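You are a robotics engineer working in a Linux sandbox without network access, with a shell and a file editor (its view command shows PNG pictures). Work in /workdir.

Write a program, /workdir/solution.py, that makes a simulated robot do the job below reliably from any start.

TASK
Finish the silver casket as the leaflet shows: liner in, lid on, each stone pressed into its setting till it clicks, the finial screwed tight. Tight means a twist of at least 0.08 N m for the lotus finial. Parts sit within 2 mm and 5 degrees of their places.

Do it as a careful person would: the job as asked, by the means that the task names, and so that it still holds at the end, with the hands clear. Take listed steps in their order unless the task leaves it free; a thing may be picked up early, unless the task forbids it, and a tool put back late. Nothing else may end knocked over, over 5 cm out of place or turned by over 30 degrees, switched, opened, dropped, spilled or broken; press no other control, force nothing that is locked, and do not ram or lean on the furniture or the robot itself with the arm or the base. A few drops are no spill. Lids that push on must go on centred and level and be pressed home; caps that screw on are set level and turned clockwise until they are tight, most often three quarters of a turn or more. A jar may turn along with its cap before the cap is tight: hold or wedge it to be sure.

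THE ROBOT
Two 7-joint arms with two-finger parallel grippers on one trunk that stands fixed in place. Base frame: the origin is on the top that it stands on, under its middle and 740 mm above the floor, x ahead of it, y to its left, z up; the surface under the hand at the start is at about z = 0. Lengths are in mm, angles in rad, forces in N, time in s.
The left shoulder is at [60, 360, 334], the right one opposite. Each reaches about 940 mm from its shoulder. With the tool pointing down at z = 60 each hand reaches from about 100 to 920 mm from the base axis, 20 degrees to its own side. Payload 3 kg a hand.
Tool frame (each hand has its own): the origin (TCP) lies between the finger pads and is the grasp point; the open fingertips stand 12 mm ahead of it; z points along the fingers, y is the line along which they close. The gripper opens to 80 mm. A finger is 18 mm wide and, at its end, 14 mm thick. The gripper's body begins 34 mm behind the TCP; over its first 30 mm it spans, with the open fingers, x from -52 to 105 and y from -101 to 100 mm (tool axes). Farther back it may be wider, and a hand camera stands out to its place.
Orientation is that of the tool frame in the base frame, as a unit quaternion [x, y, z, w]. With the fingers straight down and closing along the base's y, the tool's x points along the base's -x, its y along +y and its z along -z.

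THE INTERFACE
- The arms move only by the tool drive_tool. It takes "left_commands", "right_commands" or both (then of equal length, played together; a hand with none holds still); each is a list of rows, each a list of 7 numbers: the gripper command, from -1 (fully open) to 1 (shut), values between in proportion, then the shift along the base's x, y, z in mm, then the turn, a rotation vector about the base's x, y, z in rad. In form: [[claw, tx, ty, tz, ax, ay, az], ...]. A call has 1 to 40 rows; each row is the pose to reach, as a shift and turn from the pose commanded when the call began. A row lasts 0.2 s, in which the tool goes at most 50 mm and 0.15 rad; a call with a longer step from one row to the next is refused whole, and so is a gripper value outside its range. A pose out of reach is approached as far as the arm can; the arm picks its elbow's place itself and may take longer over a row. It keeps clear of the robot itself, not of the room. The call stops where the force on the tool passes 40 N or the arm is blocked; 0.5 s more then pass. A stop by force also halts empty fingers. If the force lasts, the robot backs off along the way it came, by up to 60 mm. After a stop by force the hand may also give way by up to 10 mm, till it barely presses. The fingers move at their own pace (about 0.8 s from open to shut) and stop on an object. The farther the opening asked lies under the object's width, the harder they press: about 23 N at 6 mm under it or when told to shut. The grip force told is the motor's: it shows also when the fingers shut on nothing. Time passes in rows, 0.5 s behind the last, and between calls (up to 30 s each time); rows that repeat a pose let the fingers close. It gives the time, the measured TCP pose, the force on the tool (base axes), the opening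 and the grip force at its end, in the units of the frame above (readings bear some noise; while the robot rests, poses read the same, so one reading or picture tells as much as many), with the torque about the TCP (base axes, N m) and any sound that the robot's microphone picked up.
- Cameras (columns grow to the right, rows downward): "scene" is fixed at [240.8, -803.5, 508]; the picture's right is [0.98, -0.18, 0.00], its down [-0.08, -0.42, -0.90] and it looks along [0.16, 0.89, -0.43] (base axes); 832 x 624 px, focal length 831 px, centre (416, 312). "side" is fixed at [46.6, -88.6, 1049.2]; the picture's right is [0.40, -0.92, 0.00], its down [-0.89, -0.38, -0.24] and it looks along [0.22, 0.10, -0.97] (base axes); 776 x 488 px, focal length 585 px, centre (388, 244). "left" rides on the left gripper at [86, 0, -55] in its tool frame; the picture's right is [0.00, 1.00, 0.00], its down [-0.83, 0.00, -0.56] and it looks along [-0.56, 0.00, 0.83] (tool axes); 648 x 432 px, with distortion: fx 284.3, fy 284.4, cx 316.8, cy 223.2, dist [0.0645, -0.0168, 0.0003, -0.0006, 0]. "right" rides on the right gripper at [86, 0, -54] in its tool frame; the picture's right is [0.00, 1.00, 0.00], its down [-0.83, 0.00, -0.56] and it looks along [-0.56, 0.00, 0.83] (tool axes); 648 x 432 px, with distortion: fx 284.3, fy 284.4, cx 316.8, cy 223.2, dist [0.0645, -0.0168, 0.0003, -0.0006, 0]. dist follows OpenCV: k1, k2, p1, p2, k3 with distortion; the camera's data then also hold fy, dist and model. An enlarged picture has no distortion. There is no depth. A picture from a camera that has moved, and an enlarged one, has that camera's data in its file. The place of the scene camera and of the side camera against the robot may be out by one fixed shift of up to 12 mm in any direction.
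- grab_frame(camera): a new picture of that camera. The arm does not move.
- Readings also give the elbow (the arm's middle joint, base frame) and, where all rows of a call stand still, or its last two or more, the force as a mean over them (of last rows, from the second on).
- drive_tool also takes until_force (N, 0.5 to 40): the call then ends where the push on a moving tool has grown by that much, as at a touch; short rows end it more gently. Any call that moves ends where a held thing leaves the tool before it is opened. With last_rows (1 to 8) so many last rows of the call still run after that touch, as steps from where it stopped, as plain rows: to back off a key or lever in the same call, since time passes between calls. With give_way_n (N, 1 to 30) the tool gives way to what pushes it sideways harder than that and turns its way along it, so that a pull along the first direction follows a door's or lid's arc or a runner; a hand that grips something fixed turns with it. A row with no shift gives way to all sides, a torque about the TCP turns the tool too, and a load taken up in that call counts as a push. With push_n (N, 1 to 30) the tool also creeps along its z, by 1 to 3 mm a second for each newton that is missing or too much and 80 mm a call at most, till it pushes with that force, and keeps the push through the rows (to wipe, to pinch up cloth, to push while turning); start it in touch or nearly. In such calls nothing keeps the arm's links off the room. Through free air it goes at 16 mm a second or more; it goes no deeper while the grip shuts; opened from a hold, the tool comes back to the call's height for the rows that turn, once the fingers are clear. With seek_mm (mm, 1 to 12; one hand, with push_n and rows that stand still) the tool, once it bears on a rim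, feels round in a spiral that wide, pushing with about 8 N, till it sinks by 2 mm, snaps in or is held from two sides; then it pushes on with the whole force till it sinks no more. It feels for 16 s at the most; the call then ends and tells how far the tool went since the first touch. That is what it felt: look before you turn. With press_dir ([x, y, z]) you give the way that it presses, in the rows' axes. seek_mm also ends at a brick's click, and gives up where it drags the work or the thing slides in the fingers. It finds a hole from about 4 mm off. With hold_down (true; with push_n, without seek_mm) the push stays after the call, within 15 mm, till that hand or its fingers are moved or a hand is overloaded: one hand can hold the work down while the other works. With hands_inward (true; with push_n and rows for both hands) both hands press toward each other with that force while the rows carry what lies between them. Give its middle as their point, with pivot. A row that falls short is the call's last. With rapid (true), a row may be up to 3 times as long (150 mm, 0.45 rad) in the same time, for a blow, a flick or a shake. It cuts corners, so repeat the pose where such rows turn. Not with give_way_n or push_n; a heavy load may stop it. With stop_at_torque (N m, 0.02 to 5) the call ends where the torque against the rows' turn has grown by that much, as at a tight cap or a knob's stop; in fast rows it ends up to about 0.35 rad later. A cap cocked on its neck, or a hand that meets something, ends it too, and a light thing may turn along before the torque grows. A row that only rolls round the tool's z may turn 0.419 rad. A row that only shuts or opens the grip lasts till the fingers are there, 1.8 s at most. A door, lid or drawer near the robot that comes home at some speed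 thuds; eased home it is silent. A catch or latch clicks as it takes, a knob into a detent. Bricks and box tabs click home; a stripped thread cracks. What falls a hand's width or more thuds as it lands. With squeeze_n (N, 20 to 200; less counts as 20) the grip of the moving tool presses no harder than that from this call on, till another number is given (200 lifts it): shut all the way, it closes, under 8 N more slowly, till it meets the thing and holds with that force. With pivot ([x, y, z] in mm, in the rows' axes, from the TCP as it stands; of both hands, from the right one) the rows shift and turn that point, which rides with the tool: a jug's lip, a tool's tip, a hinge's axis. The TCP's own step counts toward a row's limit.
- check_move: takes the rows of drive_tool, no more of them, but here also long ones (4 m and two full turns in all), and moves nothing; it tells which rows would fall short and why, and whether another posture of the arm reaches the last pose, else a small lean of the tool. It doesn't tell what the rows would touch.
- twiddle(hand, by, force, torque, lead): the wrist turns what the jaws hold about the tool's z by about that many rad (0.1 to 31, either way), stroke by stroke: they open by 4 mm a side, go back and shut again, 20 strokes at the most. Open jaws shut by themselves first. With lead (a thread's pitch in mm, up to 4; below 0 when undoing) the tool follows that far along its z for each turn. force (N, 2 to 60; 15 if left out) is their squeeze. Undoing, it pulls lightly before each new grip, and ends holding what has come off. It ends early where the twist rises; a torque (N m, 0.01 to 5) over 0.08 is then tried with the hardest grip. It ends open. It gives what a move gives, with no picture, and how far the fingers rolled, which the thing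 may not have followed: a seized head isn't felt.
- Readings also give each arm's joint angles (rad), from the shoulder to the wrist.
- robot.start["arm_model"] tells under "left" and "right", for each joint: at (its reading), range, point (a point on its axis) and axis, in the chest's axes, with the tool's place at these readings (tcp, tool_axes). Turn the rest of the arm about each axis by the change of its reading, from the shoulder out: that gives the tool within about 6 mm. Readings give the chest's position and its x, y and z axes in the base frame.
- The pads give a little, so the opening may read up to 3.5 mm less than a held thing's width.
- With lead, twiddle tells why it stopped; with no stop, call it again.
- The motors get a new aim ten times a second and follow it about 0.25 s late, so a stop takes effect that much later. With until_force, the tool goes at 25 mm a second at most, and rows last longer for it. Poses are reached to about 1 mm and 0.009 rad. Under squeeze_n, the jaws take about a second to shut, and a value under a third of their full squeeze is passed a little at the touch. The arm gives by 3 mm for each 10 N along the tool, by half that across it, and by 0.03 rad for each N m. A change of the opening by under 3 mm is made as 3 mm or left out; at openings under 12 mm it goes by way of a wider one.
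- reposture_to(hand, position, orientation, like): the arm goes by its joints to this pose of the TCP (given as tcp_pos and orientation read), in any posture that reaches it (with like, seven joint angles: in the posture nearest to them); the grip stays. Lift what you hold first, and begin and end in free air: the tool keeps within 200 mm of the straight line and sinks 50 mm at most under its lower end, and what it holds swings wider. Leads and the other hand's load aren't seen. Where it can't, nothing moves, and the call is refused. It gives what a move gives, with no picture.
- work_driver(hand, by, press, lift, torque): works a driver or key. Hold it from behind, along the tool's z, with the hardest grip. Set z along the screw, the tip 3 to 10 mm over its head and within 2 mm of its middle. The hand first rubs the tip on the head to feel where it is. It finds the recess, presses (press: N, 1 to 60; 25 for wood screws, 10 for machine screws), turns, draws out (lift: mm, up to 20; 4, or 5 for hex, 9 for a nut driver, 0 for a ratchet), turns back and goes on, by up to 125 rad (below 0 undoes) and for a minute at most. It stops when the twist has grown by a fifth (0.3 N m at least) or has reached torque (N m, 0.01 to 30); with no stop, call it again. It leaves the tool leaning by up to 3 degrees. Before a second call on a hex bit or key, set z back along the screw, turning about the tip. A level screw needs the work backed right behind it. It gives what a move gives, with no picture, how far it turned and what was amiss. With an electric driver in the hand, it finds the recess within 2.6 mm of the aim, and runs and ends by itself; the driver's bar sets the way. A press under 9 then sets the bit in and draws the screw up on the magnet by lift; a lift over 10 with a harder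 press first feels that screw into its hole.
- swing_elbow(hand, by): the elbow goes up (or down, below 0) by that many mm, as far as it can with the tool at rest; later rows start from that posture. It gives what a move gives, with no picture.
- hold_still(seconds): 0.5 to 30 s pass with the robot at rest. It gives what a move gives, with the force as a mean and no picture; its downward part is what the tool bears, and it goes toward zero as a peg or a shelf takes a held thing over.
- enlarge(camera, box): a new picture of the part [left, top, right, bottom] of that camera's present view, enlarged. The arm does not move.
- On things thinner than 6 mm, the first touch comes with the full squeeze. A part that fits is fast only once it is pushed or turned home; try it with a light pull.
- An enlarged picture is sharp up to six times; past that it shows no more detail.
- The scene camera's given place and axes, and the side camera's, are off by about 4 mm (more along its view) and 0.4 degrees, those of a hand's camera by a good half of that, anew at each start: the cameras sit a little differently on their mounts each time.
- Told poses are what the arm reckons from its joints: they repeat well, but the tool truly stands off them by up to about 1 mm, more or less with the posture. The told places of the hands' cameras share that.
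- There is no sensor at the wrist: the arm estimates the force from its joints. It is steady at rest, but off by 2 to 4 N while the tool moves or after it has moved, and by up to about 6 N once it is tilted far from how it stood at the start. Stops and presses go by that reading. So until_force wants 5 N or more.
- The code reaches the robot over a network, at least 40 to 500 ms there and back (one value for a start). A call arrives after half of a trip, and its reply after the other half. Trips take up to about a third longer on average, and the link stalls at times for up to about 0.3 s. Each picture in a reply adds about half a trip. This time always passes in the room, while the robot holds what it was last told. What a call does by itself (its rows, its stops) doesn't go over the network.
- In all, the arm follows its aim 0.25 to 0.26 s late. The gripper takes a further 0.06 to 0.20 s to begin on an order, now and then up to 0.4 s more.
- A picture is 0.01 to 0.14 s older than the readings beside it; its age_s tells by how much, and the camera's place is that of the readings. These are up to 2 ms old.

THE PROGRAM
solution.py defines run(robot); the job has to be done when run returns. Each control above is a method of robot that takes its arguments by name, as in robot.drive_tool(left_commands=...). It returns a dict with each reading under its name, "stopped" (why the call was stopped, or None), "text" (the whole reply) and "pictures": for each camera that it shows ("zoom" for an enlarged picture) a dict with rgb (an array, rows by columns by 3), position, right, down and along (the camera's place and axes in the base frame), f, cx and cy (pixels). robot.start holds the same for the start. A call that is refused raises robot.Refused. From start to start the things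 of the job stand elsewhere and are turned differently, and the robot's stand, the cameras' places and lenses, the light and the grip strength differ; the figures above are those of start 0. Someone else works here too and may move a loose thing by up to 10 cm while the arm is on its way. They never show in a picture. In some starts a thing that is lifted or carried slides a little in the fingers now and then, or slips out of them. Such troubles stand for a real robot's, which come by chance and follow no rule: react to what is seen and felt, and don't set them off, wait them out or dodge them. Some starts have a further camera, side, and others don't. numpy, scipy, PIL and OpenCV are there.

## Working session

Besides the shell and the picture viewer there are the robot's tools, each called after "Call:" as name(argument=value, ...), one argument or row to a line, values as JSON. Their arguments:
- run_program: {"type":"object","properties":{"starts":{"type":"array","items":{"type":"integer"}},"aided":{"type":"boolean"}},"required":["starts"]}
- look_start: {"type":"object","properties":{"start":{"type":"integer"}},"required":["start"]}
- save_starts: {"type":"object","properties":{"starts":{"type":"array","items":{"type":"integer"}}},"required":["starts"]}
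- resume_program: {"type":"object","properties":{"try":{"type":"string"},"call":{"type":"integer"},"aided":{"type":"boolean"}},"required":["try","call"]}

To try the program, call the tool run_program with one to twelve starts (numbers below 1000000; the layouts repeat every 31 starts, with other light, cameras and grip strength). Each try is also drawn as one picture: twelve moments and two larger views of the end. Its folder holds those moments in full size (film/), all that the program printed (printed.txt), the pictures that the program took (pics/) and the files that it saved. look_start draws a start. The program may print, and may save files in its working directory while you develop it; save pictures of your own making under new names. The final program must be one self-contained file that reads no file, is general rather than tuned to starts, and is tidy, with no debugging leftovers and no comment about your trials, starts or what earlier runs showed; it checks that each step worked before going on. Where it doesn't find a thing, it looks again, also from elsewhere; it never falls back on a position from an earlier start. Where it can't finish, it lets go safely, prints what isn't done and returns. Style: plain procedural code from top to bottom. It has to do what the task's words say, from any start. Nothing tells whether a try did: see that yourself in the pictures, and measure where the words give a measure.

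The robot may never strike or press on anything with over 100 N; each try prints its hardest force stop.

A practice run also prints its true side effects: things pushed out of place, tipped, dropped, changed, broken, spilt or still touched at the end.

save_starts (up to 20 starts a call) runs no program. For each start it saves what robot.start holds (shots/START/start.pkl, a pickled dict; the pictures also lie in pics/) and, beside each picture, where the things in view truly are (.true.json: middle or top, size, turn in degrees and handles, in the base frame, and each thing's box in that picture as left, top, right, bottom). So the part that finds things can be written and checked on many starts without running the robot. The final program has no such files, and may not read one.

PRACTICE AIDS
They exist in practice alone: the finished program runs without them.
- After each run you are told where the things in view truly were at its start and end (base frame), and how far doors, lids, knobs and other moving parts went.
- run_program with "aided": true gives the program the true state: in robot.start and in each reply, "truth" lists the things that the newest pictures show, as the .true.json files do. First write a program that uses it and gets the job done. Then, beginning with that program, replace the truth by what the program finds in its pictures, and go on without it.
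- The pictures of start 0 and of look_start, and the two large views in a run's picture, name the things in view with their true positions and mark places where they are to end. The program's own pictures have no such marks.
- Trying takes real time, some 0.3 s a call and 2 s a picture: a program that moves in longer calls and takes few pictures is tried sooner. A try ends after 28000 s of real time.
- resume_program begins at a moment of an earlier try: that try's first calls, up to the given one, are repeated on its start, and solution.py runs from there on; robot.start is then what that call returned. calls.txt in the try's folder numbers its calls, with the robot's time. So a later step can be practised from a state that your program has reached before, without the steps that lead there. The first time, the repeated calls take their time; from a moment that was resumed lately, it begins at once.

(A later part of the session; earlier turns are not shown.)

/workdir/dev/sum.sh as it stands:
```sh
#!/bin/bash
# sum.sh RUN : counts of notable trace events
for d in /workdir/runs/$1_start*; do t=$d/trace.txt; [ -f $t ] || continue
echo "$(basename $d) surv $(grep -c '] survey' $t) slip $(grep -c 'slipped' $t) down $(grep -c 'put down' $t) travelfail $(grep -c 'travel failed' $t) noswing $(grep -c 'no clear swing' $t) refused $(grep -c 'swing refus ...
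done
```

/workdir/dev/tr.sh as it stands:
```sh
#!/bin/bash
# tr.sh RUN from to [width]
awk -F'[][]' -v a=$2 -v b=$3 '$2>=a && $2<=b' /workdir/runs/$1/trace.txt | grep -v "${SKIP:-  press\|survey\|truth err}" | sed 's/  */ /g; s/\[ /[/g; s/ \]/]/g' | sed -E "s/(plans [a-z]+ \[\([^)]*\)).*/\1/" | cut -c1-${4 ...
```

Call:
run_program(
  starts=[90,42,45,46,47,48,49,50],
  aided=true,
)

```text
start 90: the program ran to its end; ended at 1670 s after 1055 calls; force stops 0; side effects: none; picture: runs/039_start90/film.png
truly, at the start (base frame, mm): velvet liner middle [425.0, 551.0, 14.0], turned -83.0 degrees; casket lid middle [101.0, 658.0, 16.0], turned 80.0 degrees; oval turquoise middle [345.0, 195.0, 10.0], turned 154.0 degrees; oval turquoise middle [252.0, 335.0, 14.0], turned 168.0 degrees; square amethyst middle [64.0, 217.0, 5.0], turned -44.0 degrees; square amethyst middle [383.0, 427.0, 5.0], turned 18.0 degrees; round garnet middle [454.0, 464.0, 5.0], turned -174.0 degrees; round garnet middle [417.0, 454.0, 5.0], turned -27.0 degrees; round garnet middle [167.0, 518.0, 5.0], turned 29.0 degrees; round garnet middle [260.0, 136.0, 5.0], turned -163.0 degrees; lotus finial middle [392.0, 156.0, 11.0], turned 21.0 degrees; leaflet middle [564.0, -110.0, 133.0], turned -90.0 degrees; leaflet middle [600.0, 369.0, 133.0], turned -88.0 degrees; silver casket middle [263.0, 460.0, 32.0], turned -90.0 degrees; teal-stone link middle [353.0, 58.0, 25.0], turned -90.0 degrees; teal-stone link middle [293.0, 58.0, 25.0], turned -90.0 degrees
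truly, at the end (base frame, mm): velvet liner middle [262.0, 460.0, 30.0], turned 90.0 degrees; casket lid middle [263.0, 460.0, 62.0], turned -89.0 degrees; oval turquoise middle [262.0, 491.0, 62.0], turned 91.0 degrees; oval turquoise middle [263.0, 430.0, 62.0], turned -87.0 degrees; square amethyst middle [291.0, 461.0, 61.0], turned 1.0 degrees; square amethyst middle [235.0, 460.0, 61.0], turned 4.0 degrees; round garnet middle [233.0, 506.0, 61.0], turned 25.0 degrees; round garnet middle [291.0, 507.0, 61.0], turned -127.0 degrees; round garnet middle [293.0, 415.0, 61.0], turned -132.0 degrees; round garnet middle [235.0, 414.0, 61.0], turned 150.0 degrees; lotus finial middle [263.0, 460.0, 87.0], turned 53.0 degrees; silver casket middle [263.0, 460.0, 32.0], turned -89.0 degrees; leaflet middle [600.0, 369.0, 133.0], turned -88.0 degrees; sorting board middle [283.0, 275.0, 4.0], turned -90.0 degrees; teal-stone link middle [353.0, 58.0, 25.0], turned -90.0 degrees; teal-stone link middle [293.0, 58.0, 25.0], turned -90.0 degrees

start 42: the program ran to its end; ended at 1597 s after 927 calls; force stops 0; side effects: none; picture: runs/039_start42/film.png
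truly, at the start (base frame, mm): velvet liner middle [71.0, 150.0, 14.0], turned -48.0 degrees; casket lid middle [332.0, 293.0, 16.0], turned -106.0 degrees; oval turquoise middle [224.0, -267.0, 6.0], turned 144.0 degrees; oval turquoise middle [112.0, 11.0, 6.0], turned 138.0 degrees; square amethyst middle [159.0, 19.0, 5.0], turned 78.0 degrees; square amethyst middle [62.0, -93.0, 5.0], turned -49.0 degrees; round garnet middle [174.0, -82.0, 5.0], turned 111.0 degrees; round garnet middle [336.0, 192.0, 5.0], turned 132.0 degrees; round garnet middle [221.0, 190.0, 5.0], turned 11.0 degrees; round garnet middle [109.0, -123.0, 5.0], turned 171.0 degrees; lotus finial middle [392.0, 180.0, 11.0], turned 8.0 degrees; leaflet middle [551.0, 149.0, 133.0], turned -98.0 degrees; leaflet middle [594.0, 730.0, 133.0], turned -90.0 degrees; teal-stone link middle [353.0, -342.0, 25.0], turned -90.0 degrees; leaflet middle [564.0, -510.0, 133.0], turned -90.0 degrees
truly, at the end (base frame, mm): velvet liner middle [262.0, 59.0, 30.0], turned 90.0 degrees; casket lid middle [263.0, 59.0, 62.0], turned -89.0 degrees; oval turquoise middle [263.0, 28.0, 62.0], turned 90.0 degrees; oval turquoise middle [262.0, 90.0, 62.0], turned 90.0 degrees; square amethyst middle [291.0, 59.0, 61.0], turned 91.0 degrees; square amethyst middle [235.0, 59.0, 61.0], turned 0.0 degrees; round garnet middle [291.0, 105.0, 61.0], turned 112.0 degrees; round garnet middle [234.0, 13.0, 61.0], turned -139.0 degrees; round garnet middle [292.0, 13.0, 61.0], turned -126.0 degrees; round garnet middle [233.0, 105.0, 61.0], turned 79.0 degrees; lotus finial middle [263.0, 59.0, 87.0], turned 32.0 degrees; silver casket middle [262.0, 59.0, 32.0], turned -90.0 degrees; sorting board middle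 [283.0, -125.0, 4.0], turned -90.0 degrees; leaflet middle [551.0, 149.0, 133.0], turned -98.0 degrees; teal-stone link middle [233.0, -342.0, 25.0], turned -90.0 degrees; teal-stone link middle [293.0, -342.0, 25.0], turned -90.0 degrees

start 45: the program ran to its end; ended at 2237 s after 1417 calls; force stops 0; side effects: none; picture: runs/039_start45/film.png
truly, at the start (base frame, mm): velvet liner middle [363.0, 221.0, 14.0], turned 20.0 degrees; casket lid middle [347.0, 342.0, 16.0], turned -9.0 degrees; oval turquoise middle [142.0, 90.0, 6.0], turned 149.0 degrees; oval turquoise middle [354.0, 111.0, 6.0], turned 101.0 degrees; square amethyst middle [442.0, -109.0, 5.0], turned 154.0 degrees; square amethyst middle [141.0, -18.0, 5.0], turned 17.0 degrees; round garnet middle [64.0, -113.0, 5.0], turned -151.0 degrees; round garnet middle [120.0, -102.0, 5.0], turned 119.0 degrees; round garnet middle [174.0, -48.0, 5.0], turned -11.0 degrees; round garnet middle [294.0, -131.0, 13.0], turned 20.0 degrees; lotus finial middle [257.0, -35.0, 10.0], turned 90.0 degrees; leaflet middle [594.0, 78.0, 133.0], turned -92.0 degrees; leaflet middle [564.0, -510.0, 133.0], turned -90.0 degrees; silver casket middle [263.0, 60.0, 32.0], turned -90.0 degrees; teal-stone link middle [353.0, -342.0, 25.0], turned -90.0 degrees
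truly, at the end (base frame, mm): velvet liner middle [262.0, 61.0, 30.0], turned 90.0 degrees; casket lid middle [262.0, 61.0, 62.0], turned -89.0 degrees; oval turquoise middle [263.0, 30.0, 62.0], turned -90.0 degrees; oval turquoise middle [262.0, 92.0, 62.0], turned 90.0 degrees; square amethyst middle [234.0, 61.0, 61.0], turned 1.0 degrees; square amethyst middle [290.0, 61.0, 61.0], turned 91.0 degrees; round garnet middle [234.0, 15.0, 61.0], turned -58.0 degrees; round garnet middle [291.0, 107.0, 61.0], turned 51.0 degrees; round garnet middle [233.0, 107.0, 61.0], turned -33.0 degrees; round garnet middle [292.0, 15.0, 61.0], turned -54.0 degrees; lotus finial middle [262.0, 61.0, 87.0], turned 147.0 degrees; silver casket middle [262.0, 61.0, 32.0], turned -90.0 degrees; sorting board middle [283.0, -125.0, 4.0], turned -90.0 degrees; leaflet middle [594.0, 78.0, 133.0], turned -92.0 degrees; teal-stone link middle [293.0, -342.0, 25.0], turned -90.0 degrees; teal-stone link middle [233.0, -342.0, 25.0], turned -90.0 degrees

start 46: the program ran to its end; ended at 403 s after 284 calls; force stops 0; side effects: none; picture: runs/039_start46/film.png
truly, at the start (base frame, mm): velvet liner middle [390.0, 66.0, 14.0], turned 44.0 degrees; casket lid middle [374.0, 241.0, 16.0], turned 28.0 degrees; oval turquoise middle [311.0, -305.0, 6.0], turned 71.0 degrees; oval turquoise middle [209.0, -123.0, 14.0], turned -2.0 degrees; square amethyst middle [400.0, -138.0, 5.0], turned 70.0 degrees; square amethyst middle [166.0, -190.0, 5.0], turned 108.0 degrees; round garnet middle [444.0, -166.0, 5.0], turned -27.0 degrees; round garnet middle [400.0, -79.0, 5.0], turned -114.0 degrees; round garnet middle [235.0, -236.0, 13.0], turned -30.0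 degrees; round garnet middle [400.0, -46.0, 5.0], turned -80.0 degrees; lotus finial middle [121.0, -171.0, 11.0], turned -45.0 degrees; leaflet middle [600.0, -75.0, 133.0], turned -94.0 degrees; leaflet middle [564.0, -560.0, 133.0], turned -90.0 degrees; teal-stone link middle [353.0, -392.0, 25.0], turned -90.0 degrees; teal-stone link middle [293.0, -392.0, 25.0], turned -90.0 degrees; silver casket middle [263.0, 10.0, 32.0], turned -90.0 degrees
truly, at the end (base frame, mm): velvet liner middle [263.0, 10.0, 30.0], turned 90.0 degrees; casket lid middle [374.0, 241.0, 16.0], turned 28.0 degrees; oval turquoise middle [311.0, -305.0, 6.0], turned 71.0 degrees; oval turquoise middle [209.0, -123.0, 14.0], turned -2.0 degrees; square amethyst middle [400.0, -138.0, 5.0], turned 70.0 degrees; square amethyst middle [166.0, -190.0, 5.0], turned 108.0 degrees; round garnet middle [444.0, -166.0, 5.0], turned -27.0 degrees; round garnet middle [400.0, -79.0, 5.0], turned -114.0 degrees; round garnet middle [235.0, -236.0, 13.0], turned -30.0 degrees; round garnet middle [400.0, -46.0, 5.0], turned -80.0 degrees; lotus finial middle [121.0, -171.0, 11.0], turned -45.0 degrees; hand file middle [309.0, 534.0, 8.0], turned 8.0 degrees; file tray middle [130.0, 640.0, 7.0], turned -90.0 degrees; leaflet middle [594.0, 680.0, 133.0], turned -90.0 degrees
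Stopped: no loose liner is to be seen. Not done: liner, lid, turquoise, turquoise, amethyst, amethyst, garnet, garnet, garnet, garnet, finial

start 47: the program ran to its end; ended at 1348 s after 895 calls; force stops 0; side effects: none; picture: runs/039_start47/film.png
truly, at the start (base frame, mm): velvet liner middle [380.0, 195.0, 14.0], turned 102.0 degrees; casket lid middle [347.0, 329.0, 16.0], turned 9.0 degrees; oval turquoise middle [152.0, -110.0, 6.0], turned 161.0 degrees; oval turquoise middle [287.0, 199.0, 6.0], turned 4.0 degrees; square amethyst middle [118.0, -4.0, 5.0], turned 38.0 degrees; square amethyst middle [323.0, -182.0, 13.0], turned 41.0 degrees; round garnet middle [366.0, 30.0, 5.0], turned -40.0 degrees; round garnet middle [185.0, 38.0, 5.0], turned -114.0 degrees; round garnet middle [413.0, -178.0, 5.0], turned -10.0 degrees; round garnet middle [428.0, -17.0, 5.0], turned -70.0 degrees; lotus finial middle [343.0, -228.0, 11.0], turned 91.0 degrees; leaflet middle [562.0, 19.0, 133.0], turned -90.0 degrees; leaflet middle [564.0, -510.0, 133.0], turned -90.0 degrees; teal-stone link middle [353.0, -342.0, 25.0], turned -90.0 degrees; silver casket middle [263.0, 60.0, 32.0], turned -90.0 degrees; teal-stone link middle [293.0, -342.0, 25.0], turned -90.0 degrees
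truly, at the end (base frame, mm): velvet liner middle [262.0, 60.0, 30.0], turned -90.0 degrees; casket lid middle [262.0, 60.0, 62.0], turned -89.0 degrees; oval turquoise middle [263.0, 29.0, 62.0], turned 91.0 degrees; oval turquoise middle [262.0, 91.0, 62.0], turned -89.0 degrees; square amethyst middle [234.0, 60.0, 61.0], turned -89.0 degrees; square amethyst middle [290.0, 60.0, 61.0], turned -89.0 degrees; round garnet middle [292.0, 14.0, 61.0], turned -41.0 degrees; round garnet middle [234.0, 14.0, 61.0], turned 127.0 degrees; round garnet middle [291.0, 106.0, 61.0], turned 177.0 degrees; round garnet middle [233.0, 106.0, 61.0], turned 87.0 degrees; lotus finial middle [262.0, 60.0, 87.0], turned -141.0 degrees; silver casket middle [262.0, 60.0, 32.0], turned -90.0 degrees; sorting board middle [303.0, -122.0, 4.0], turned -89.0 degrees; leaflet middle [562.0, 19.0, 133.0], turned -90.0 degrees; teal-stone link middle [233.0, -342.0, 25.0], turned -90.0 degrees; teal-stone link middle [293.0, -342.0, 25.0], turned -90.0 degrees

start 48: the program ran to its end; ended at 1335 s after 823 calls; force stops 0; side effects: none; picture: runs/039_start48/film.png
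truly, at the start (base frame, mm): velvet liner middle [391.0, 204.0, 14.0], turned 43.0 degrees; casket lid middle [198.0, 275.0, 16.0], turned -37.0 degrees; oval turquoise middle [363.0, 37.0, 6.0], turned 179.0 degrees; oval turquoise middle [134.0, 15.0, 6.0], turned -74.0 degrees; square amethyst middle [404.0, -69.0, 5.0], turned -150.0 degrees; square amethyst middle [140.0, -78.0, 5.0], turned 59.0 degrees; round garnet middle [266.0, -141.0, 13.0], turned -104.0 degrees; round garnet middle [411.0, 21.0, 5.0], turned -168.0 degrees; round garnet middle [488.0, -138.0, 5.0], turned 85.0 degrees; round garnet middle [245.0, -245.0, 5.0], turned -147.0 degrees; lotus finial middle [387.0, -219.0, 11.0], turned 158.0 degrees; leaflet middle [607.0, 113.0, 133.0], turned -86.0 degrees; leaflet middle [564.0, -510.0, 133.0], turned -90.0 degrees; teal-stone link middle [353.0, -342.0, 25.0], turned -90.0 degrees; teal-stone link middle [293.0, -342.0, 25.0], turned -90.0 degrees; link rest middle [290.0, -342.0, 7.0], turned -90.0 degrees
truly, at the end (base frame, mm): velvet liner middle [262.0, 61.0, 30.0], turned 89.0 degrees; casket lid middle [262.0, 61.0, 62.0], turned -89.0 degrees; oval turquoise middle [263.0, 30.0, 62.0], turned 90.0 degrees; oval turquoise middle [262.0, 92.0, 62.0], turned -88.0 degrees; square amethyst middle [234.0, 61.0, 61.0], turned 1.0 degrees; square amethyst middle [290.0, 61.0, 61.0], turned -89.0 degrees; round garnet middle [292.0, 15.0, 61.0], turned 164.0 degrees; round garnet middle [291.0, 107.0, 61.0], turned 178.0 degrees; round garnet middle [233.0, 107.0, 61.0], turned -137.0 degrees; round garnet middle [234.0, 15.0, 61.0], turned -13.0 degrees; lotus finial middle [262.0, 61.0, 87.0], turned 106.0 degrees; silver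 casket middle [262.0, 61.0, 32.0], turned -90.0 degrees; sorting board middle [283.0, -125.0, 4.0], turned -90.0 degrees; leaflet middle [607.0, 113.0, 133.0], turned -86.0 degrees; teal-stone link middle [293.0, -342.0, 25.0], turned -90.0 degrees; teal-stone link middle [233.0, -342.0, 25.0], turned -90.0 degrees

start 49: the program ran to its end; ended at 1847 s after 1146 calls; force stops 0; side effects: none; picture: runs/039_start49/film.png
truly, at the start (base frame, mm): velvet liner middle [337.0, 210.0, 14.0], turned -104.0 degrees; casket lid middle [231.0, 372.0, 16.0], turned 12.0 degrees; oval turquoise middle [172.0, -179.0, 6.0], turned 37.0 degrees; oval turquoise middle [362.0, -6.0, 14.0], turned -107.0 degrees; square amethyst middle [310.0, 86.0, 5.0], turned -79.0 degrees; square amethyst middle [176.0, 280.0, 5.0], turned -25.0 degrees; round garnet middle [295.0, -225.0, 5.0], turned 174.0 degrees; round garnet middle [413.0, -122.0, 5.0], turned -94.0 degrees; round garnet middle [409.0, -181.0, 5.0], turned -10.0 degrees; round garnet middle [226.0, -125.0, 13.0], turned -103.0 degrees; lotus finial middle [307.0, -49.0, 19.0], turned -56.0 degrees; leaflet middle [500.0, 170.0, 133.0], turned -89.0 degrees; leaflet middle [514.0, -460.0, 133.0], turned -90.0 degrees; teal-stone link middle [303.0, -292.0, 25.0], turned -90.0 degrees; teal-stone link middle [243.0, -292.0, 25.0], turned -90.0 degrees; link rest middle [240.0, -292.0, 7.0], turned -90.0 degrees
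truly, at the end (base frame, mm): velvet liner middle [212.0, 110.0, 30.0], turned 90.0 degrees; casket lid middle [212.0, 110.0, 62.0], turned -90.0 degrees; oval turquoise middle [212.0, 141.0, 62.0], turned -86.0 degrees; oval turquoise middle [212.0, 79.0, 62.0], turned -90.0 degrees; square amethyst middle [240.0, 110.0, 61.0], turned 90.0 degrees; square amethyst middle [184.0, 110.0, 61.0], turned -90.0 degrees; round garnet middle [241.0, 156.0, 61.0], turned 36.0 degrees; round garnet middle [502.0, -86.0, 5.0], turned -90.0 degrees; round garnet middle [183.0, 156.0, 61.0], turned 158.0 degrees; round garnet middle [183.0, 64.0, 61.0], turned -24.0 degrees; lotus finial middle [306.0, -50.0, 18.0], turned -146.0 degrees; silver casket middle [212.0, 110.0, 32.0], turned -90.0 degrees; sorting board middle [288.0, -61.0, 4.0], turned -92.0 degrees; leaflet middle [500.0, 170.0, 133.0], turned -89.0 degrees; teal-stone link middle [183.0, -292.0, 25.0], turned -90.0 degrees; teal-stone link middle [243.0, -292.0, 25.0], turned -90.0 degrees
Stopped: the garnet would not go in its place. Not done: garnet, finial

start 50: the program ran to its end; ended at 2012 s after 1203 calls; force stops 0; side effects: none; picture: runs/039_start50/film.png
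truly, at the start (base frame, mm): velvet liner middle [99.0, 152.0, 14.0], turned -87.0 degrees; casket lid middle [214.0, 372.0, 16.0], turned 39.0 degrees; oval turquoise middle [415.0, 193.0, 6.0], turned -42.0 degrees; oval turquoise middle [154.0, -192.0, 6.0], turned -63.0 degrees; square amethyst middle [398.0, 131.0, 5.0], turned -49.0 degrees; square amethyst middle [419.0, -5.0, 5.0], turned 40.0 degrees; round garnet middle [286.0, -173.0, 5.0], turned -169.0 degrees; round garnet middle [147.0, -2.0, 5.0], turned 92.0 degrees; round garnet middle [284.0, 203.0, 5.0], turned 85.0 degrees; round garnet middle [247.0, -61.0, 13.0], turned -33.0 degrees; lotus finial middle [435.0, -127.0, 11.0], turned -147.0 degrees; leaflet middle [583.0, 6.0, 133.0], turned -90.0 degrees; sorting board middle [298.0, -59.0, 4.0], turned -83.0 degrees; silver casket middle [263.0, 110.0, 32.0], turned -90.0 degrees; teal-stone link middle [353.0, -292.0, 25.0], turned -90.0 degrees
truly, at the end (base frame, mm): velvet liner middle [262.0, 110.0, 30.0], turned -90.0 degrees; casket lid middle [263.0, 110.0, 62.0], turned 91.0 degrees; oval turquoise middle [263.0, 79.0, 62.0], turned 91.0 degrees; oval turquoise middle [262.0, 141.0, 62.0], turned 90.0 degrees; square amethyst middle [291.0, 110.0, 61.0], turned -89.0 degrees; square amethyst middle [235.0, 109.0, 61.0], turned -179.0 degrees; round garnet middle [291.0, 156.0, 61.0], turned -44.0 degrees; round garnet middle [233.0, 155.0, 61.0], turned 101.0 degrees; round garnet middle [293.0, 64.0, 61.0], turned -65.0 degrees; round garnet middle [235.0, 63.0, 61.0], turned 62.0 degrees; lotus finial middle [263.0, 110.0, 87.0], turned 131.0 degrees; silver casket middle [263.0, 110.0, 32.0], turned -90.0 degrees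; sorting board middle [298.0, -59.0, 4.0], turned -83.0 degrees; leaflet middle [583.0, 6.0, 133.0], turned -90.0 degrees; teal-stone link middle [233.0, -292.0, 25.0], turned -90.0 degrees; teal-stone link middle [293.0, -292.0, 25.0], turned -90.0 degrees
```

```bash
cd /workdir; dev/sum.sh 039; SKIP="  press\|swivel" dev/tr.sh 039_start46 50 420 220
```

```text
039_start42 surv 1 slip 0 down 5 travelfail 1 noswing 3 refused 4 short 0 pressF 0 blocked 0 None 0 slid>1.6 0 thud 0 pop 0 maxpress 14.5
039_start45 surv 4 slip 3 down 11 travelfail 0 noswing 7 refused 2 short 0 pressF 0 blocked 0 None 0 slid>1.6 1 thud 2 pop 0 maxpress 14.6
039_start46 surv 5 slip 2 down 1 travelfail 0 noswing 2 refused 0 short 0 pressF 0 blocked 0 None 0 slid>1.6 0 thud 0 pop 0 maxpress 
039_start47 surv 1 slip 0 down 6 travelfail 0 noswing 2 refused 1 short 0 pressF 0 blocked 0 None 0 slid>1.6 0 thud 0 pop 0 maxpress 15.
039_start48 surv 1 slip 0 down 3 travelfail 0 noswing 2 refused 0 short 0 pressF 0 blocked 0 None 0 slid>1.6 0 thud 0 pop 0 maxpress 14.7
039_start49 surv 3 slip 0 down 7 travelfail 0 noswing 5 refused 2 short 0 pressF 0 blocked 0 None 31 slid>1.6 0 thud 0 pop 0 maxpress 15.2
039_start50 surv 2 slip 1 down 9 travelfail 1 noswing 3 refused 2 short 0 pressF 1 blocked 0 None 0 slid>1.6 0 thud 1 pop 0 maxpress 34.9
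039_start90 surv 1 slip 0 down 6 travelfail 3 noswing 7 refused 27 short 0 pressF 0 blocked 2 None 0 slid>1.6 0 thud 0 pop 0 maxpress 15.3
[59] survey [('fin', 0.78, 121, -171), ('boa', 0.76, 284, -174), ('tur', 0.65, 208, -120), ('tur', 0.63, 314, -304), ('lin', 0.62, 390, 68), ('gar', 0.59, 444, -166), ('gar', 0.58, 402, -80), ('gar', 0.57, 400, -46), ('a
[84] shape casket [262.32 10.27 0.52 90. 0.46] [0.97]
[84] truth err casket [-0.64 0.06 -5.49] yaw -0.0 tilt 0
[84] plan liner [390. 68. 14.] ('l', 3.6, True, 315, 0, 0, 26)
[93] shape liner [389.87 66.51 0.47 43.82 0.23] [0.86]
[93] truth err liner [-0.18 0.48 0.47] yaw -0.18 tilt 0
[93] plan liner [389.82 66.48 14.47] ('l', 6.0, False, 314, 20, 20, 26)
[99] shape liner [390.01 66.61 0.32 43.75 0.33] [0.9]
[99] truth err liner [-0.02 0.53 0.32] yaw -0.25 tilt 0
[99] plan liner [389.98 66.53 14.32] ('l', 5.1, False, 314, 20, 20, 26)
[112] gripped liner width 6.0 off [-0.21 0.15 0.23]
[115] ways down [(-2.6, 414, 102), (-2.5, 418, 36), (-2.2, 418, 36), (-1.1, 414, 102)] 4
[126] put down [414.44 101.73 0. 90.15 0.] tilt 20
[126] plan liner [414.44 101.73 14.] ('l', 0.3, True, 0, 0, 0, 26)
[135] shape liner [415.03 102.19 0.47 90.15 0.02] [0.86]
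[135] truth err liner [0.03 0.18 0.47] yaw 0.15 tilt 0
[135] plan liner [415.03 102.18 14.47] ('l', 0.3, True, 0, 0, 0, 26)
[152] gripped liner width 6.0 off [-0.23 0.22 0.03]
[156] !! drive_tool None stopped in row 3 (left hand): the held thing left the tool; the commanded pose is now the measured o
[156] slipped
[177] no clear swing right [170. -760. 430.] 360
[204] survey [('fin', 0.8, 121, -171), ('boa', 0.77, 284, -174), ('tur', 0.67, 314, -306), ('lin', 0.63, 414, 102), ('tur', 0.6, 208, -122), ('gar', 0.58, 444, -166), ('gar', 0.58, 402, -80), ('gar', 0.56, 400, -46), ('a
[204] plan liner [414. 102. 14.] ('l', 0.3, True, 360, 0, 0, 26)
[227] shape liner [414.05 101.94 0.17 90.21 0.31] [0.78]
[227] truth err liner [-0.02 -0.09 0.17] yaw 0.21 tilt 0
[227] plan liner [413.98 101.91 14.17] ('l', 0.3, True, 0, 0, 0, 26)
[240] gripped liner width 6.0 off [0.06 0.11 0.03]
[250] shape casket [262.34 10.37 0.82 90.09 0.32] [0.98]
[250] truth err casket [-0.6 0.24 -5.18] yaw 0.09 tilt 0
[250] shape liner [263.21 10.88 107.05 90.19 0.96] [0.78]
[250] in hand liner moved (tool axes) [-0.08 0.04 -0.12] [0.22 0.4 0.2] 0.78 True
[252] !! drive_tool None stopped in row 4 (left hand): the held thing left the tool; the commanded pose is now the measured o
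[252] slipped
[294] survey [('fin', 0.79, 121, -171), ('boa', 0.76, 284, -174), ('tur', 0.65, 208, -120), ('tur', 0.63, 316, -306), ('gar', 0.59, 400, -46), ('gar', 0.58, 444, -166), ('gar', 0.57, 402, -80), ('ame', 0.56, 402, -138), 
[325] no clear swing right [170. -760. 430.] 360
[354] survey [('fin', 0.8, 121, -171), ('boa', 0.78, 284, -174), ('tur', 0.67, 314, -306), ('tur', 0.61, 208, -120), ('gar', 0.58, 444, -166), ('ame', 0.57, 402, -136), ('gar', 0.56, 402, -80), ('gar', 0.56, 400, -46), (
[402] survey [('fin', 0.77, 121, -171), ('boa', 0.76, 284, -174), ('tur', 0.65, 208, -120), ('tur', 0.63, 314, -304), ('gar', 0.59, 400, -46), ('gar', 0.58, 444, -166), ('gar', 0.57, 402, -80), ('ame', 0.56, 402, -138), 
```

```bash
cd /workdir; SKIP="  press\|swivel" dev/tr.sh 039_start49 1080 1500 200 | head -70
```

```text
[1096] put down [404.29 -179.68 0. -78.78 0.] tilt 0
[1096] plan garnet [404.29 -179.68 5.] ('r', 1.6, True, 90, 0, 0, 22)
[1103] no clear swing left [170. 760. 430.] 360
[1132] stone garnet [402.65 -177.61 -0.25 32.29 0.23] [(0, 27, 1.0), (178, 20, 0.9), (90, -7, 0.68), (0, 15, 1.0), (178, 10, 0.9)]
[1132] truth err garnet [-0.34 2.37 -0.25] yaw 38.29 tilt 0
[1132] plan garnet [402.66 -177.63 4.75] ('r', 0.9, True, 90, 0, 0, 22)
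[1146] gripped garnet width 10.5 off [0.15 0.03 -0.23]
[1162] shape lid [211.25 111.61 45.85 90.02 0.04] [0.96]
[1162] truth err lid [-0.76 1.61 -0.15] yaw 0.02 tilt 0
[1162] in hand garnet slid -0.38
[1171] stone down (0, 0, 0) [0.36 0.17 1.77] [-0.9 0.1 -0.2]
[1199] !! drive_tool snap 
[1199] pressed True [0.17 0.28 0.51] [-1.8 -3.4 12.3]
[1200] plan garnet [414. -122. 5.] ('r', 1.6, True, 15, 0, 0, 22)
[1217] stone garnet [413.67 -120.98 -0.38 21.52 0.08] [(0, 25, 0.96), (178, 13, 0.86), (98, -10, 0.69), (39, -5, 0.86), (149, -19, 0.68)]
[1217] truth err garnet [-88.33 -34.98 -0.38] yaw 21.52 tilt 0
[1217] plan garnet [413.67 -120.98 4.62] ('r', 1.6, True, 15, 0, 0, 22)
[1229] gripped garnet width 0.0 off [-0.27 -0.22 -0.21]
[1254] no clear swing right [170. -760. 430.] 360
[1286] survey [('boa', 0.74, 288, -62), ('gar', 0.61, 226, -126), ('gar', 0.51, 500, -90), ('fin', 0.43, 306, -49)]
[1286] plan garnet [226. -126. 13.] ('l', 4.0, False, 285, 0, 0, 22)
[1314] stone garnet [226.7 -125.36 7.54 -157.5 0.32] [(0, 23, 0.95), (179, 2, 0.79), (99, -16, 0.62), (0, 20, 0.95), (177, 3, 0.78)]
[1314] truth err garnet [0.68 -0.34 -0.46] yaw 35.5 tilt 0
[1314] plan garnet [226.68 -125.34 12.54] ('l', 2.4, True, 330, 0, 0, 22)
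[1330] stone garnet [227. -125.42 7.55 -129.43 0.42] [(0, 23, 0.96), (178, 5, 0.81), (92, -8, 0.69), (0, 20, 0.97), (178, 3, 0.8)]
[1330] truth err garnet [0.98 -0.44 -0.45] yaw -26.43 tilt 0
[1330] plan garnet [226.98 -125.44 12.55] ('l', 4.1, False, 330, 0, 0, 22)
[1348] gripped garnet width 10.1 off [0.61 -0.07 -0.61]
[1352] ways down [(-0.9, 414, -151), (-0.6, 336, 66), (-0.6, 336, 66), (0.5, 375, -190)] 4
[1368] put down [414.47 -149.74 0. -179.6 0.] tilt 0
[1368] plan garnet [414.47 -149.74 5.] ('r', 1.4, True, 75, 0, 0, 22)
[1374] no clear swing left [170. 760. 430.] 360
[1403] stone garnet [413.2 -147.43 -0.29 -55.28 0.34] [(0, 27, 1.0), (178, 18, 0.87), (83, -9, 0.67), (0, 15, 1.0), (178, 8, 0.87)]
[1403] truth err garnet [-0.82 1.59 -0.29] yaw 8.72 tilt 0
[1403] plan garnet [413.18 -147.41 4.71] ('r', 0.7, True, 75, 0, 0, 22)
[1421] gripped garnet width 10.1 off [0.01 -0.58 0.52]
[1430] posture differs [0.88 0.03 0.4 2.58 -0.02 0.53 -2.29] [1.29 0.03 0. 2.59 -0. 0.53 -2.3]
[1436] shape lid [209.67 110.08 46.4 90.2 0.06] [0.91]
[1436] truth err lid [-2.32 0.07 0.4] yaw 0.2 tilt 0
[1436] in hand garnet slid -0.1
[1448] stone down (0, 0, 0) [0.88 0.01 1.64] [-0.4 -1.2 0.6]
[1476] !! drive_tool snap 
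[1476] pressed True [0.37 0.93 -0.17] [-0.7 -0.6 12.2]
[1477] plan garnet [500. -90. 5.] None
```

```bash
cd /workdir; wc -l dev/src/*.py; cat dev/src/00_head.py dev/src/05_parts.py
```

```text
   90 dev/src/00_head.py
   69 dev/src/05_parts.py
   85 dev/src/10_kin.py
  104 dev/src/20_room.py
  269 dev/src/30_move.py
   65 dev/src/40_see.py
  146 dev/src/45_fit.py
  199 dev/src/50_survey.py
  230 dev/src/55_measure.py
  245 dev/src/60_plan.py
  148 dev/src/70_handle.py
  212 dev/src/80_assemble.py
   68 dev/src/90_main.py
   21 dev/src/99_trace.py
 1951 total
"""Finish the silver casket: liner in, lid on, stones pressed home, finial screwed tight.

Lengths are in mm and angles in degrees (joint angles in rad). Poses are 4x4 matrices.
A part's own frame has its origin in the middle of its underside and z up.
"""
import cv2
import numpy as np
from scipy.optimize import least_squares
from scipy.spatial.transform import Rotation

HANDS = ("left", "right")
SIDE = {"left": 1, "right": -1}
FINGERTIP = 12.0        # how far the fingertips stand ahead of the grasp point
TRANSITS = (150, 200, 270, 360)     # heights of the grasp point on the way from place to place
CEILING = 112.0         # how high a tool that points straight down can go close to its own shoulder

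state = {}              # the robot, its latest readings and what is known of the bench


class Stuck(Exception):
    """The job cannot go on."""


class Slipped(Exception):
    """The held part has left the fingers."""


# ---------------------------------------------------------------- geometry

def pose(position=(0, 0, 0), axes=np.eye(3)):
    T = np.eye(4)
    T[:3, :3], T[:3, 3] = axes, position
    return T


def shift(x=0.0, y=0.0, z=0.0):
    return pose((x, y, z))


def turn(x=0.0, y=0.0, z=0.0):
    return pose(axes=Rotation.from_rotvec([x, y, z], degrees=True).as_matrix())


def inverse(T):
    return pose(-T[:3, :3].T @ T[:3, 3], T[:3, :3].T)


def apply(T, points):
    return np.asarray(points, float) @ T[:3, :3].T + T[:3, 3]


def unit(v):
    return v / (np.linalg.norm(v, axis=-1, keepdims=True) + 1e-12)


def downward(yaw, tilt=0.0):
    """A tool that points down, leaning toward the heading yaw by tilt (camera side up)."""
    return turn(z=yaw) @ turn(y=180 + tilt)


def heading(T):
    return np.degrees(np.arctan2(T[1, 0], T[0, 0]))


def lean(T):
    return np.degrees(np.arccos(np.clip(T[2, 2], -1, 1)))


def difference(A, B):
    """The shift and the rotation vector (rad) that take pose A to pose B."""
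    return B[:3, 3] - A[:3, 3], Rotation.from_matrix(B[:3, :3] @ A[:3, :3].T).as_rotvec()


def apart(A, B):
    step, spin = difference(A, B)
    return np.linalg.norm(step), np.degrees(np.linalg.norm(spin))


def above(T, height):
    return shift(z=height) @ T


def at_height(T, z):
    return shift(z=z - T[2, 3]) @ T


def lattice(xs, ys, zs):
    return np.stack(np.meshgrid(xs, ys, zs, indexing="ij"), -1).reshape(-1, 3).astype(float)


# ---------------------------------------------------------------- the parts' shapes
# Edges are arrays of points, each with the direction of the edge there.

def rectangle(a, b, z, centre=(0, 0), spacing=3.0):
    corners = np.array([[a, b, z], [-a, b, z], [-a, -b, z], [a, -b, z]], float) + [*centre, 0]
    return np.vstack([line(p, q, spacing) for p, q in zip(corners, np.roll(corners, -1, 0))])


def line(p, q, spacing=3.0):
    p, q = np.array(p, float), np.array(q, float)
    count = max(2, round(np.linalg.norm(q - p) / spacing))
    share = (np.arange(count)[:, None] + 0.5) / count
    return np.stack([p + share * (q - p), np.tile(unit(q - p), (count, 1))], 1)


def oval(a, b, z, centre=(0, 0), count=16):
    angle = np.arange(count) * 2 * np.pi / count
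    points = np.c_[centre[0] + a * np.cos(angle), centre[1] + b * np.sin(angle), np.full(count, z)]
    return np.stack([points, unit(np.c_[-a * np.sin(angle), b * np.cos(angle), 0 * angle])], 1)


def block(a, b, z, centre=(0, 0)):
    return lattice([-a, a], [-b, b], [0, z]) + [*centre, 0]


def slab(a, b, z):
    return lattice(np.linspace(-a, a, 11), np.linspace(-b, b, 8), [0, z])


def layered(outline, profile):
    """The corners of a solid whose outline is scaled as the profile says at each height."""
    return np.vstack([outline * [scale, scale, 0] + [0, 0, z] for scale, z in profile])


def cabochon(outline, a, b, crown):
    """The six rings of a stone's corners: chamfered base, upright wall and crown."""
    return np.vstack([outline * [a - 0.65, b - 0.65, 0], layered(outline * [a, b, 0], [(1, 0.7), (1, 7)] + crown)])


LID_TOP = 10.0          # the lid's top face, over the lid's underside
BOSS_TOP = 24.0
PITCH = 0.8             # of the stud on the boss, which the finial runs down by about six turns
STONES = ("turquoise", "amethyst", "garnet")
SETTINGS = {"turquoise": [(31, 0), (-31, 0)], "amethyst": [(0, 29), (0, -29)],
            "garnet": [(46, 29), (46, -29), (-46, 29), (-46, -29)]}
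HUES = {"turquoise": (-1, 1, 0), "amethyst": (0, -1, 1), "garnet": (1, -1, 0)}   # weights of log RGB
FINIAL_PROFILE = [(9, 0), (9, 9), (10.3, 12), (10.3, 20), (7.8, 26), (3, 31), (0.8, 34)]
DOME = [(0.93, 8), (0.74, 9.1), (0.4, 10)]
CORNERS = {
    "turquoise": cabochon(oval(1, 1, 0)[:, 0], 8, 11, [(0.9, 9.1), (0.74, 10), (0.4, 11)]),
    "amethyst": cabochon(block(1, 1, 0)[[0, 4, 6, 2]], 6.5, 6.5, DOME),
    "garnet": cabochon(oval(1, 1, 0, count=20)[:, 0], 6, 6, DOME),
    "finial": layered(oval(1, 1, 0, count=24)[:, 0], FINIAL_PROFILE)}
SOLIDS = {
    "casket": [block(77, 57, 12), block(59, 41, 52)],
    "liner": [slab(54, 36, 28)],
    "lid": [slab(59, 41, LID_TOP), block(7, 7, BOSS_TOP), block(2.5, 2.5, 32)]
    + [block(8, 8 + 4 * (kind == "turquoise"), LID_TOP + 3.4, at) for kind in STONES for at in SETTINGS[kind]],
    "board": [block(72.5, 80, 8)],
    **{kind: [corners] for kind, corners in CORNERS.items()}}
EDGES = {
    "casket": np.vstack([rectangle(58, 40, 52), rectangle(54.7, 36.7, 50.7)]),
    "liner": np.vstack([rectangle(54, 36, 27), rectangle(51, 33, 27)] + [line((x, -31, 27.5), (x, 31, 27.5), 2) for x in (3, -3)]),
    "lid": np.vstack([rectangle(59, 41, LID_TOP - 1.05)]
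                     + [rectangle(12.5, 7, LID_TOP, (x, y), 1.8) for x in (23.5, -23.5) for y in (29, -29)]),
    "board": rectangle(72.5, 80, 8)}
SKIRTS = {"liner": rectangle(54, 36, 2.4), "lid": rectangle(59, 41, 6)}   # seen from outside only
```

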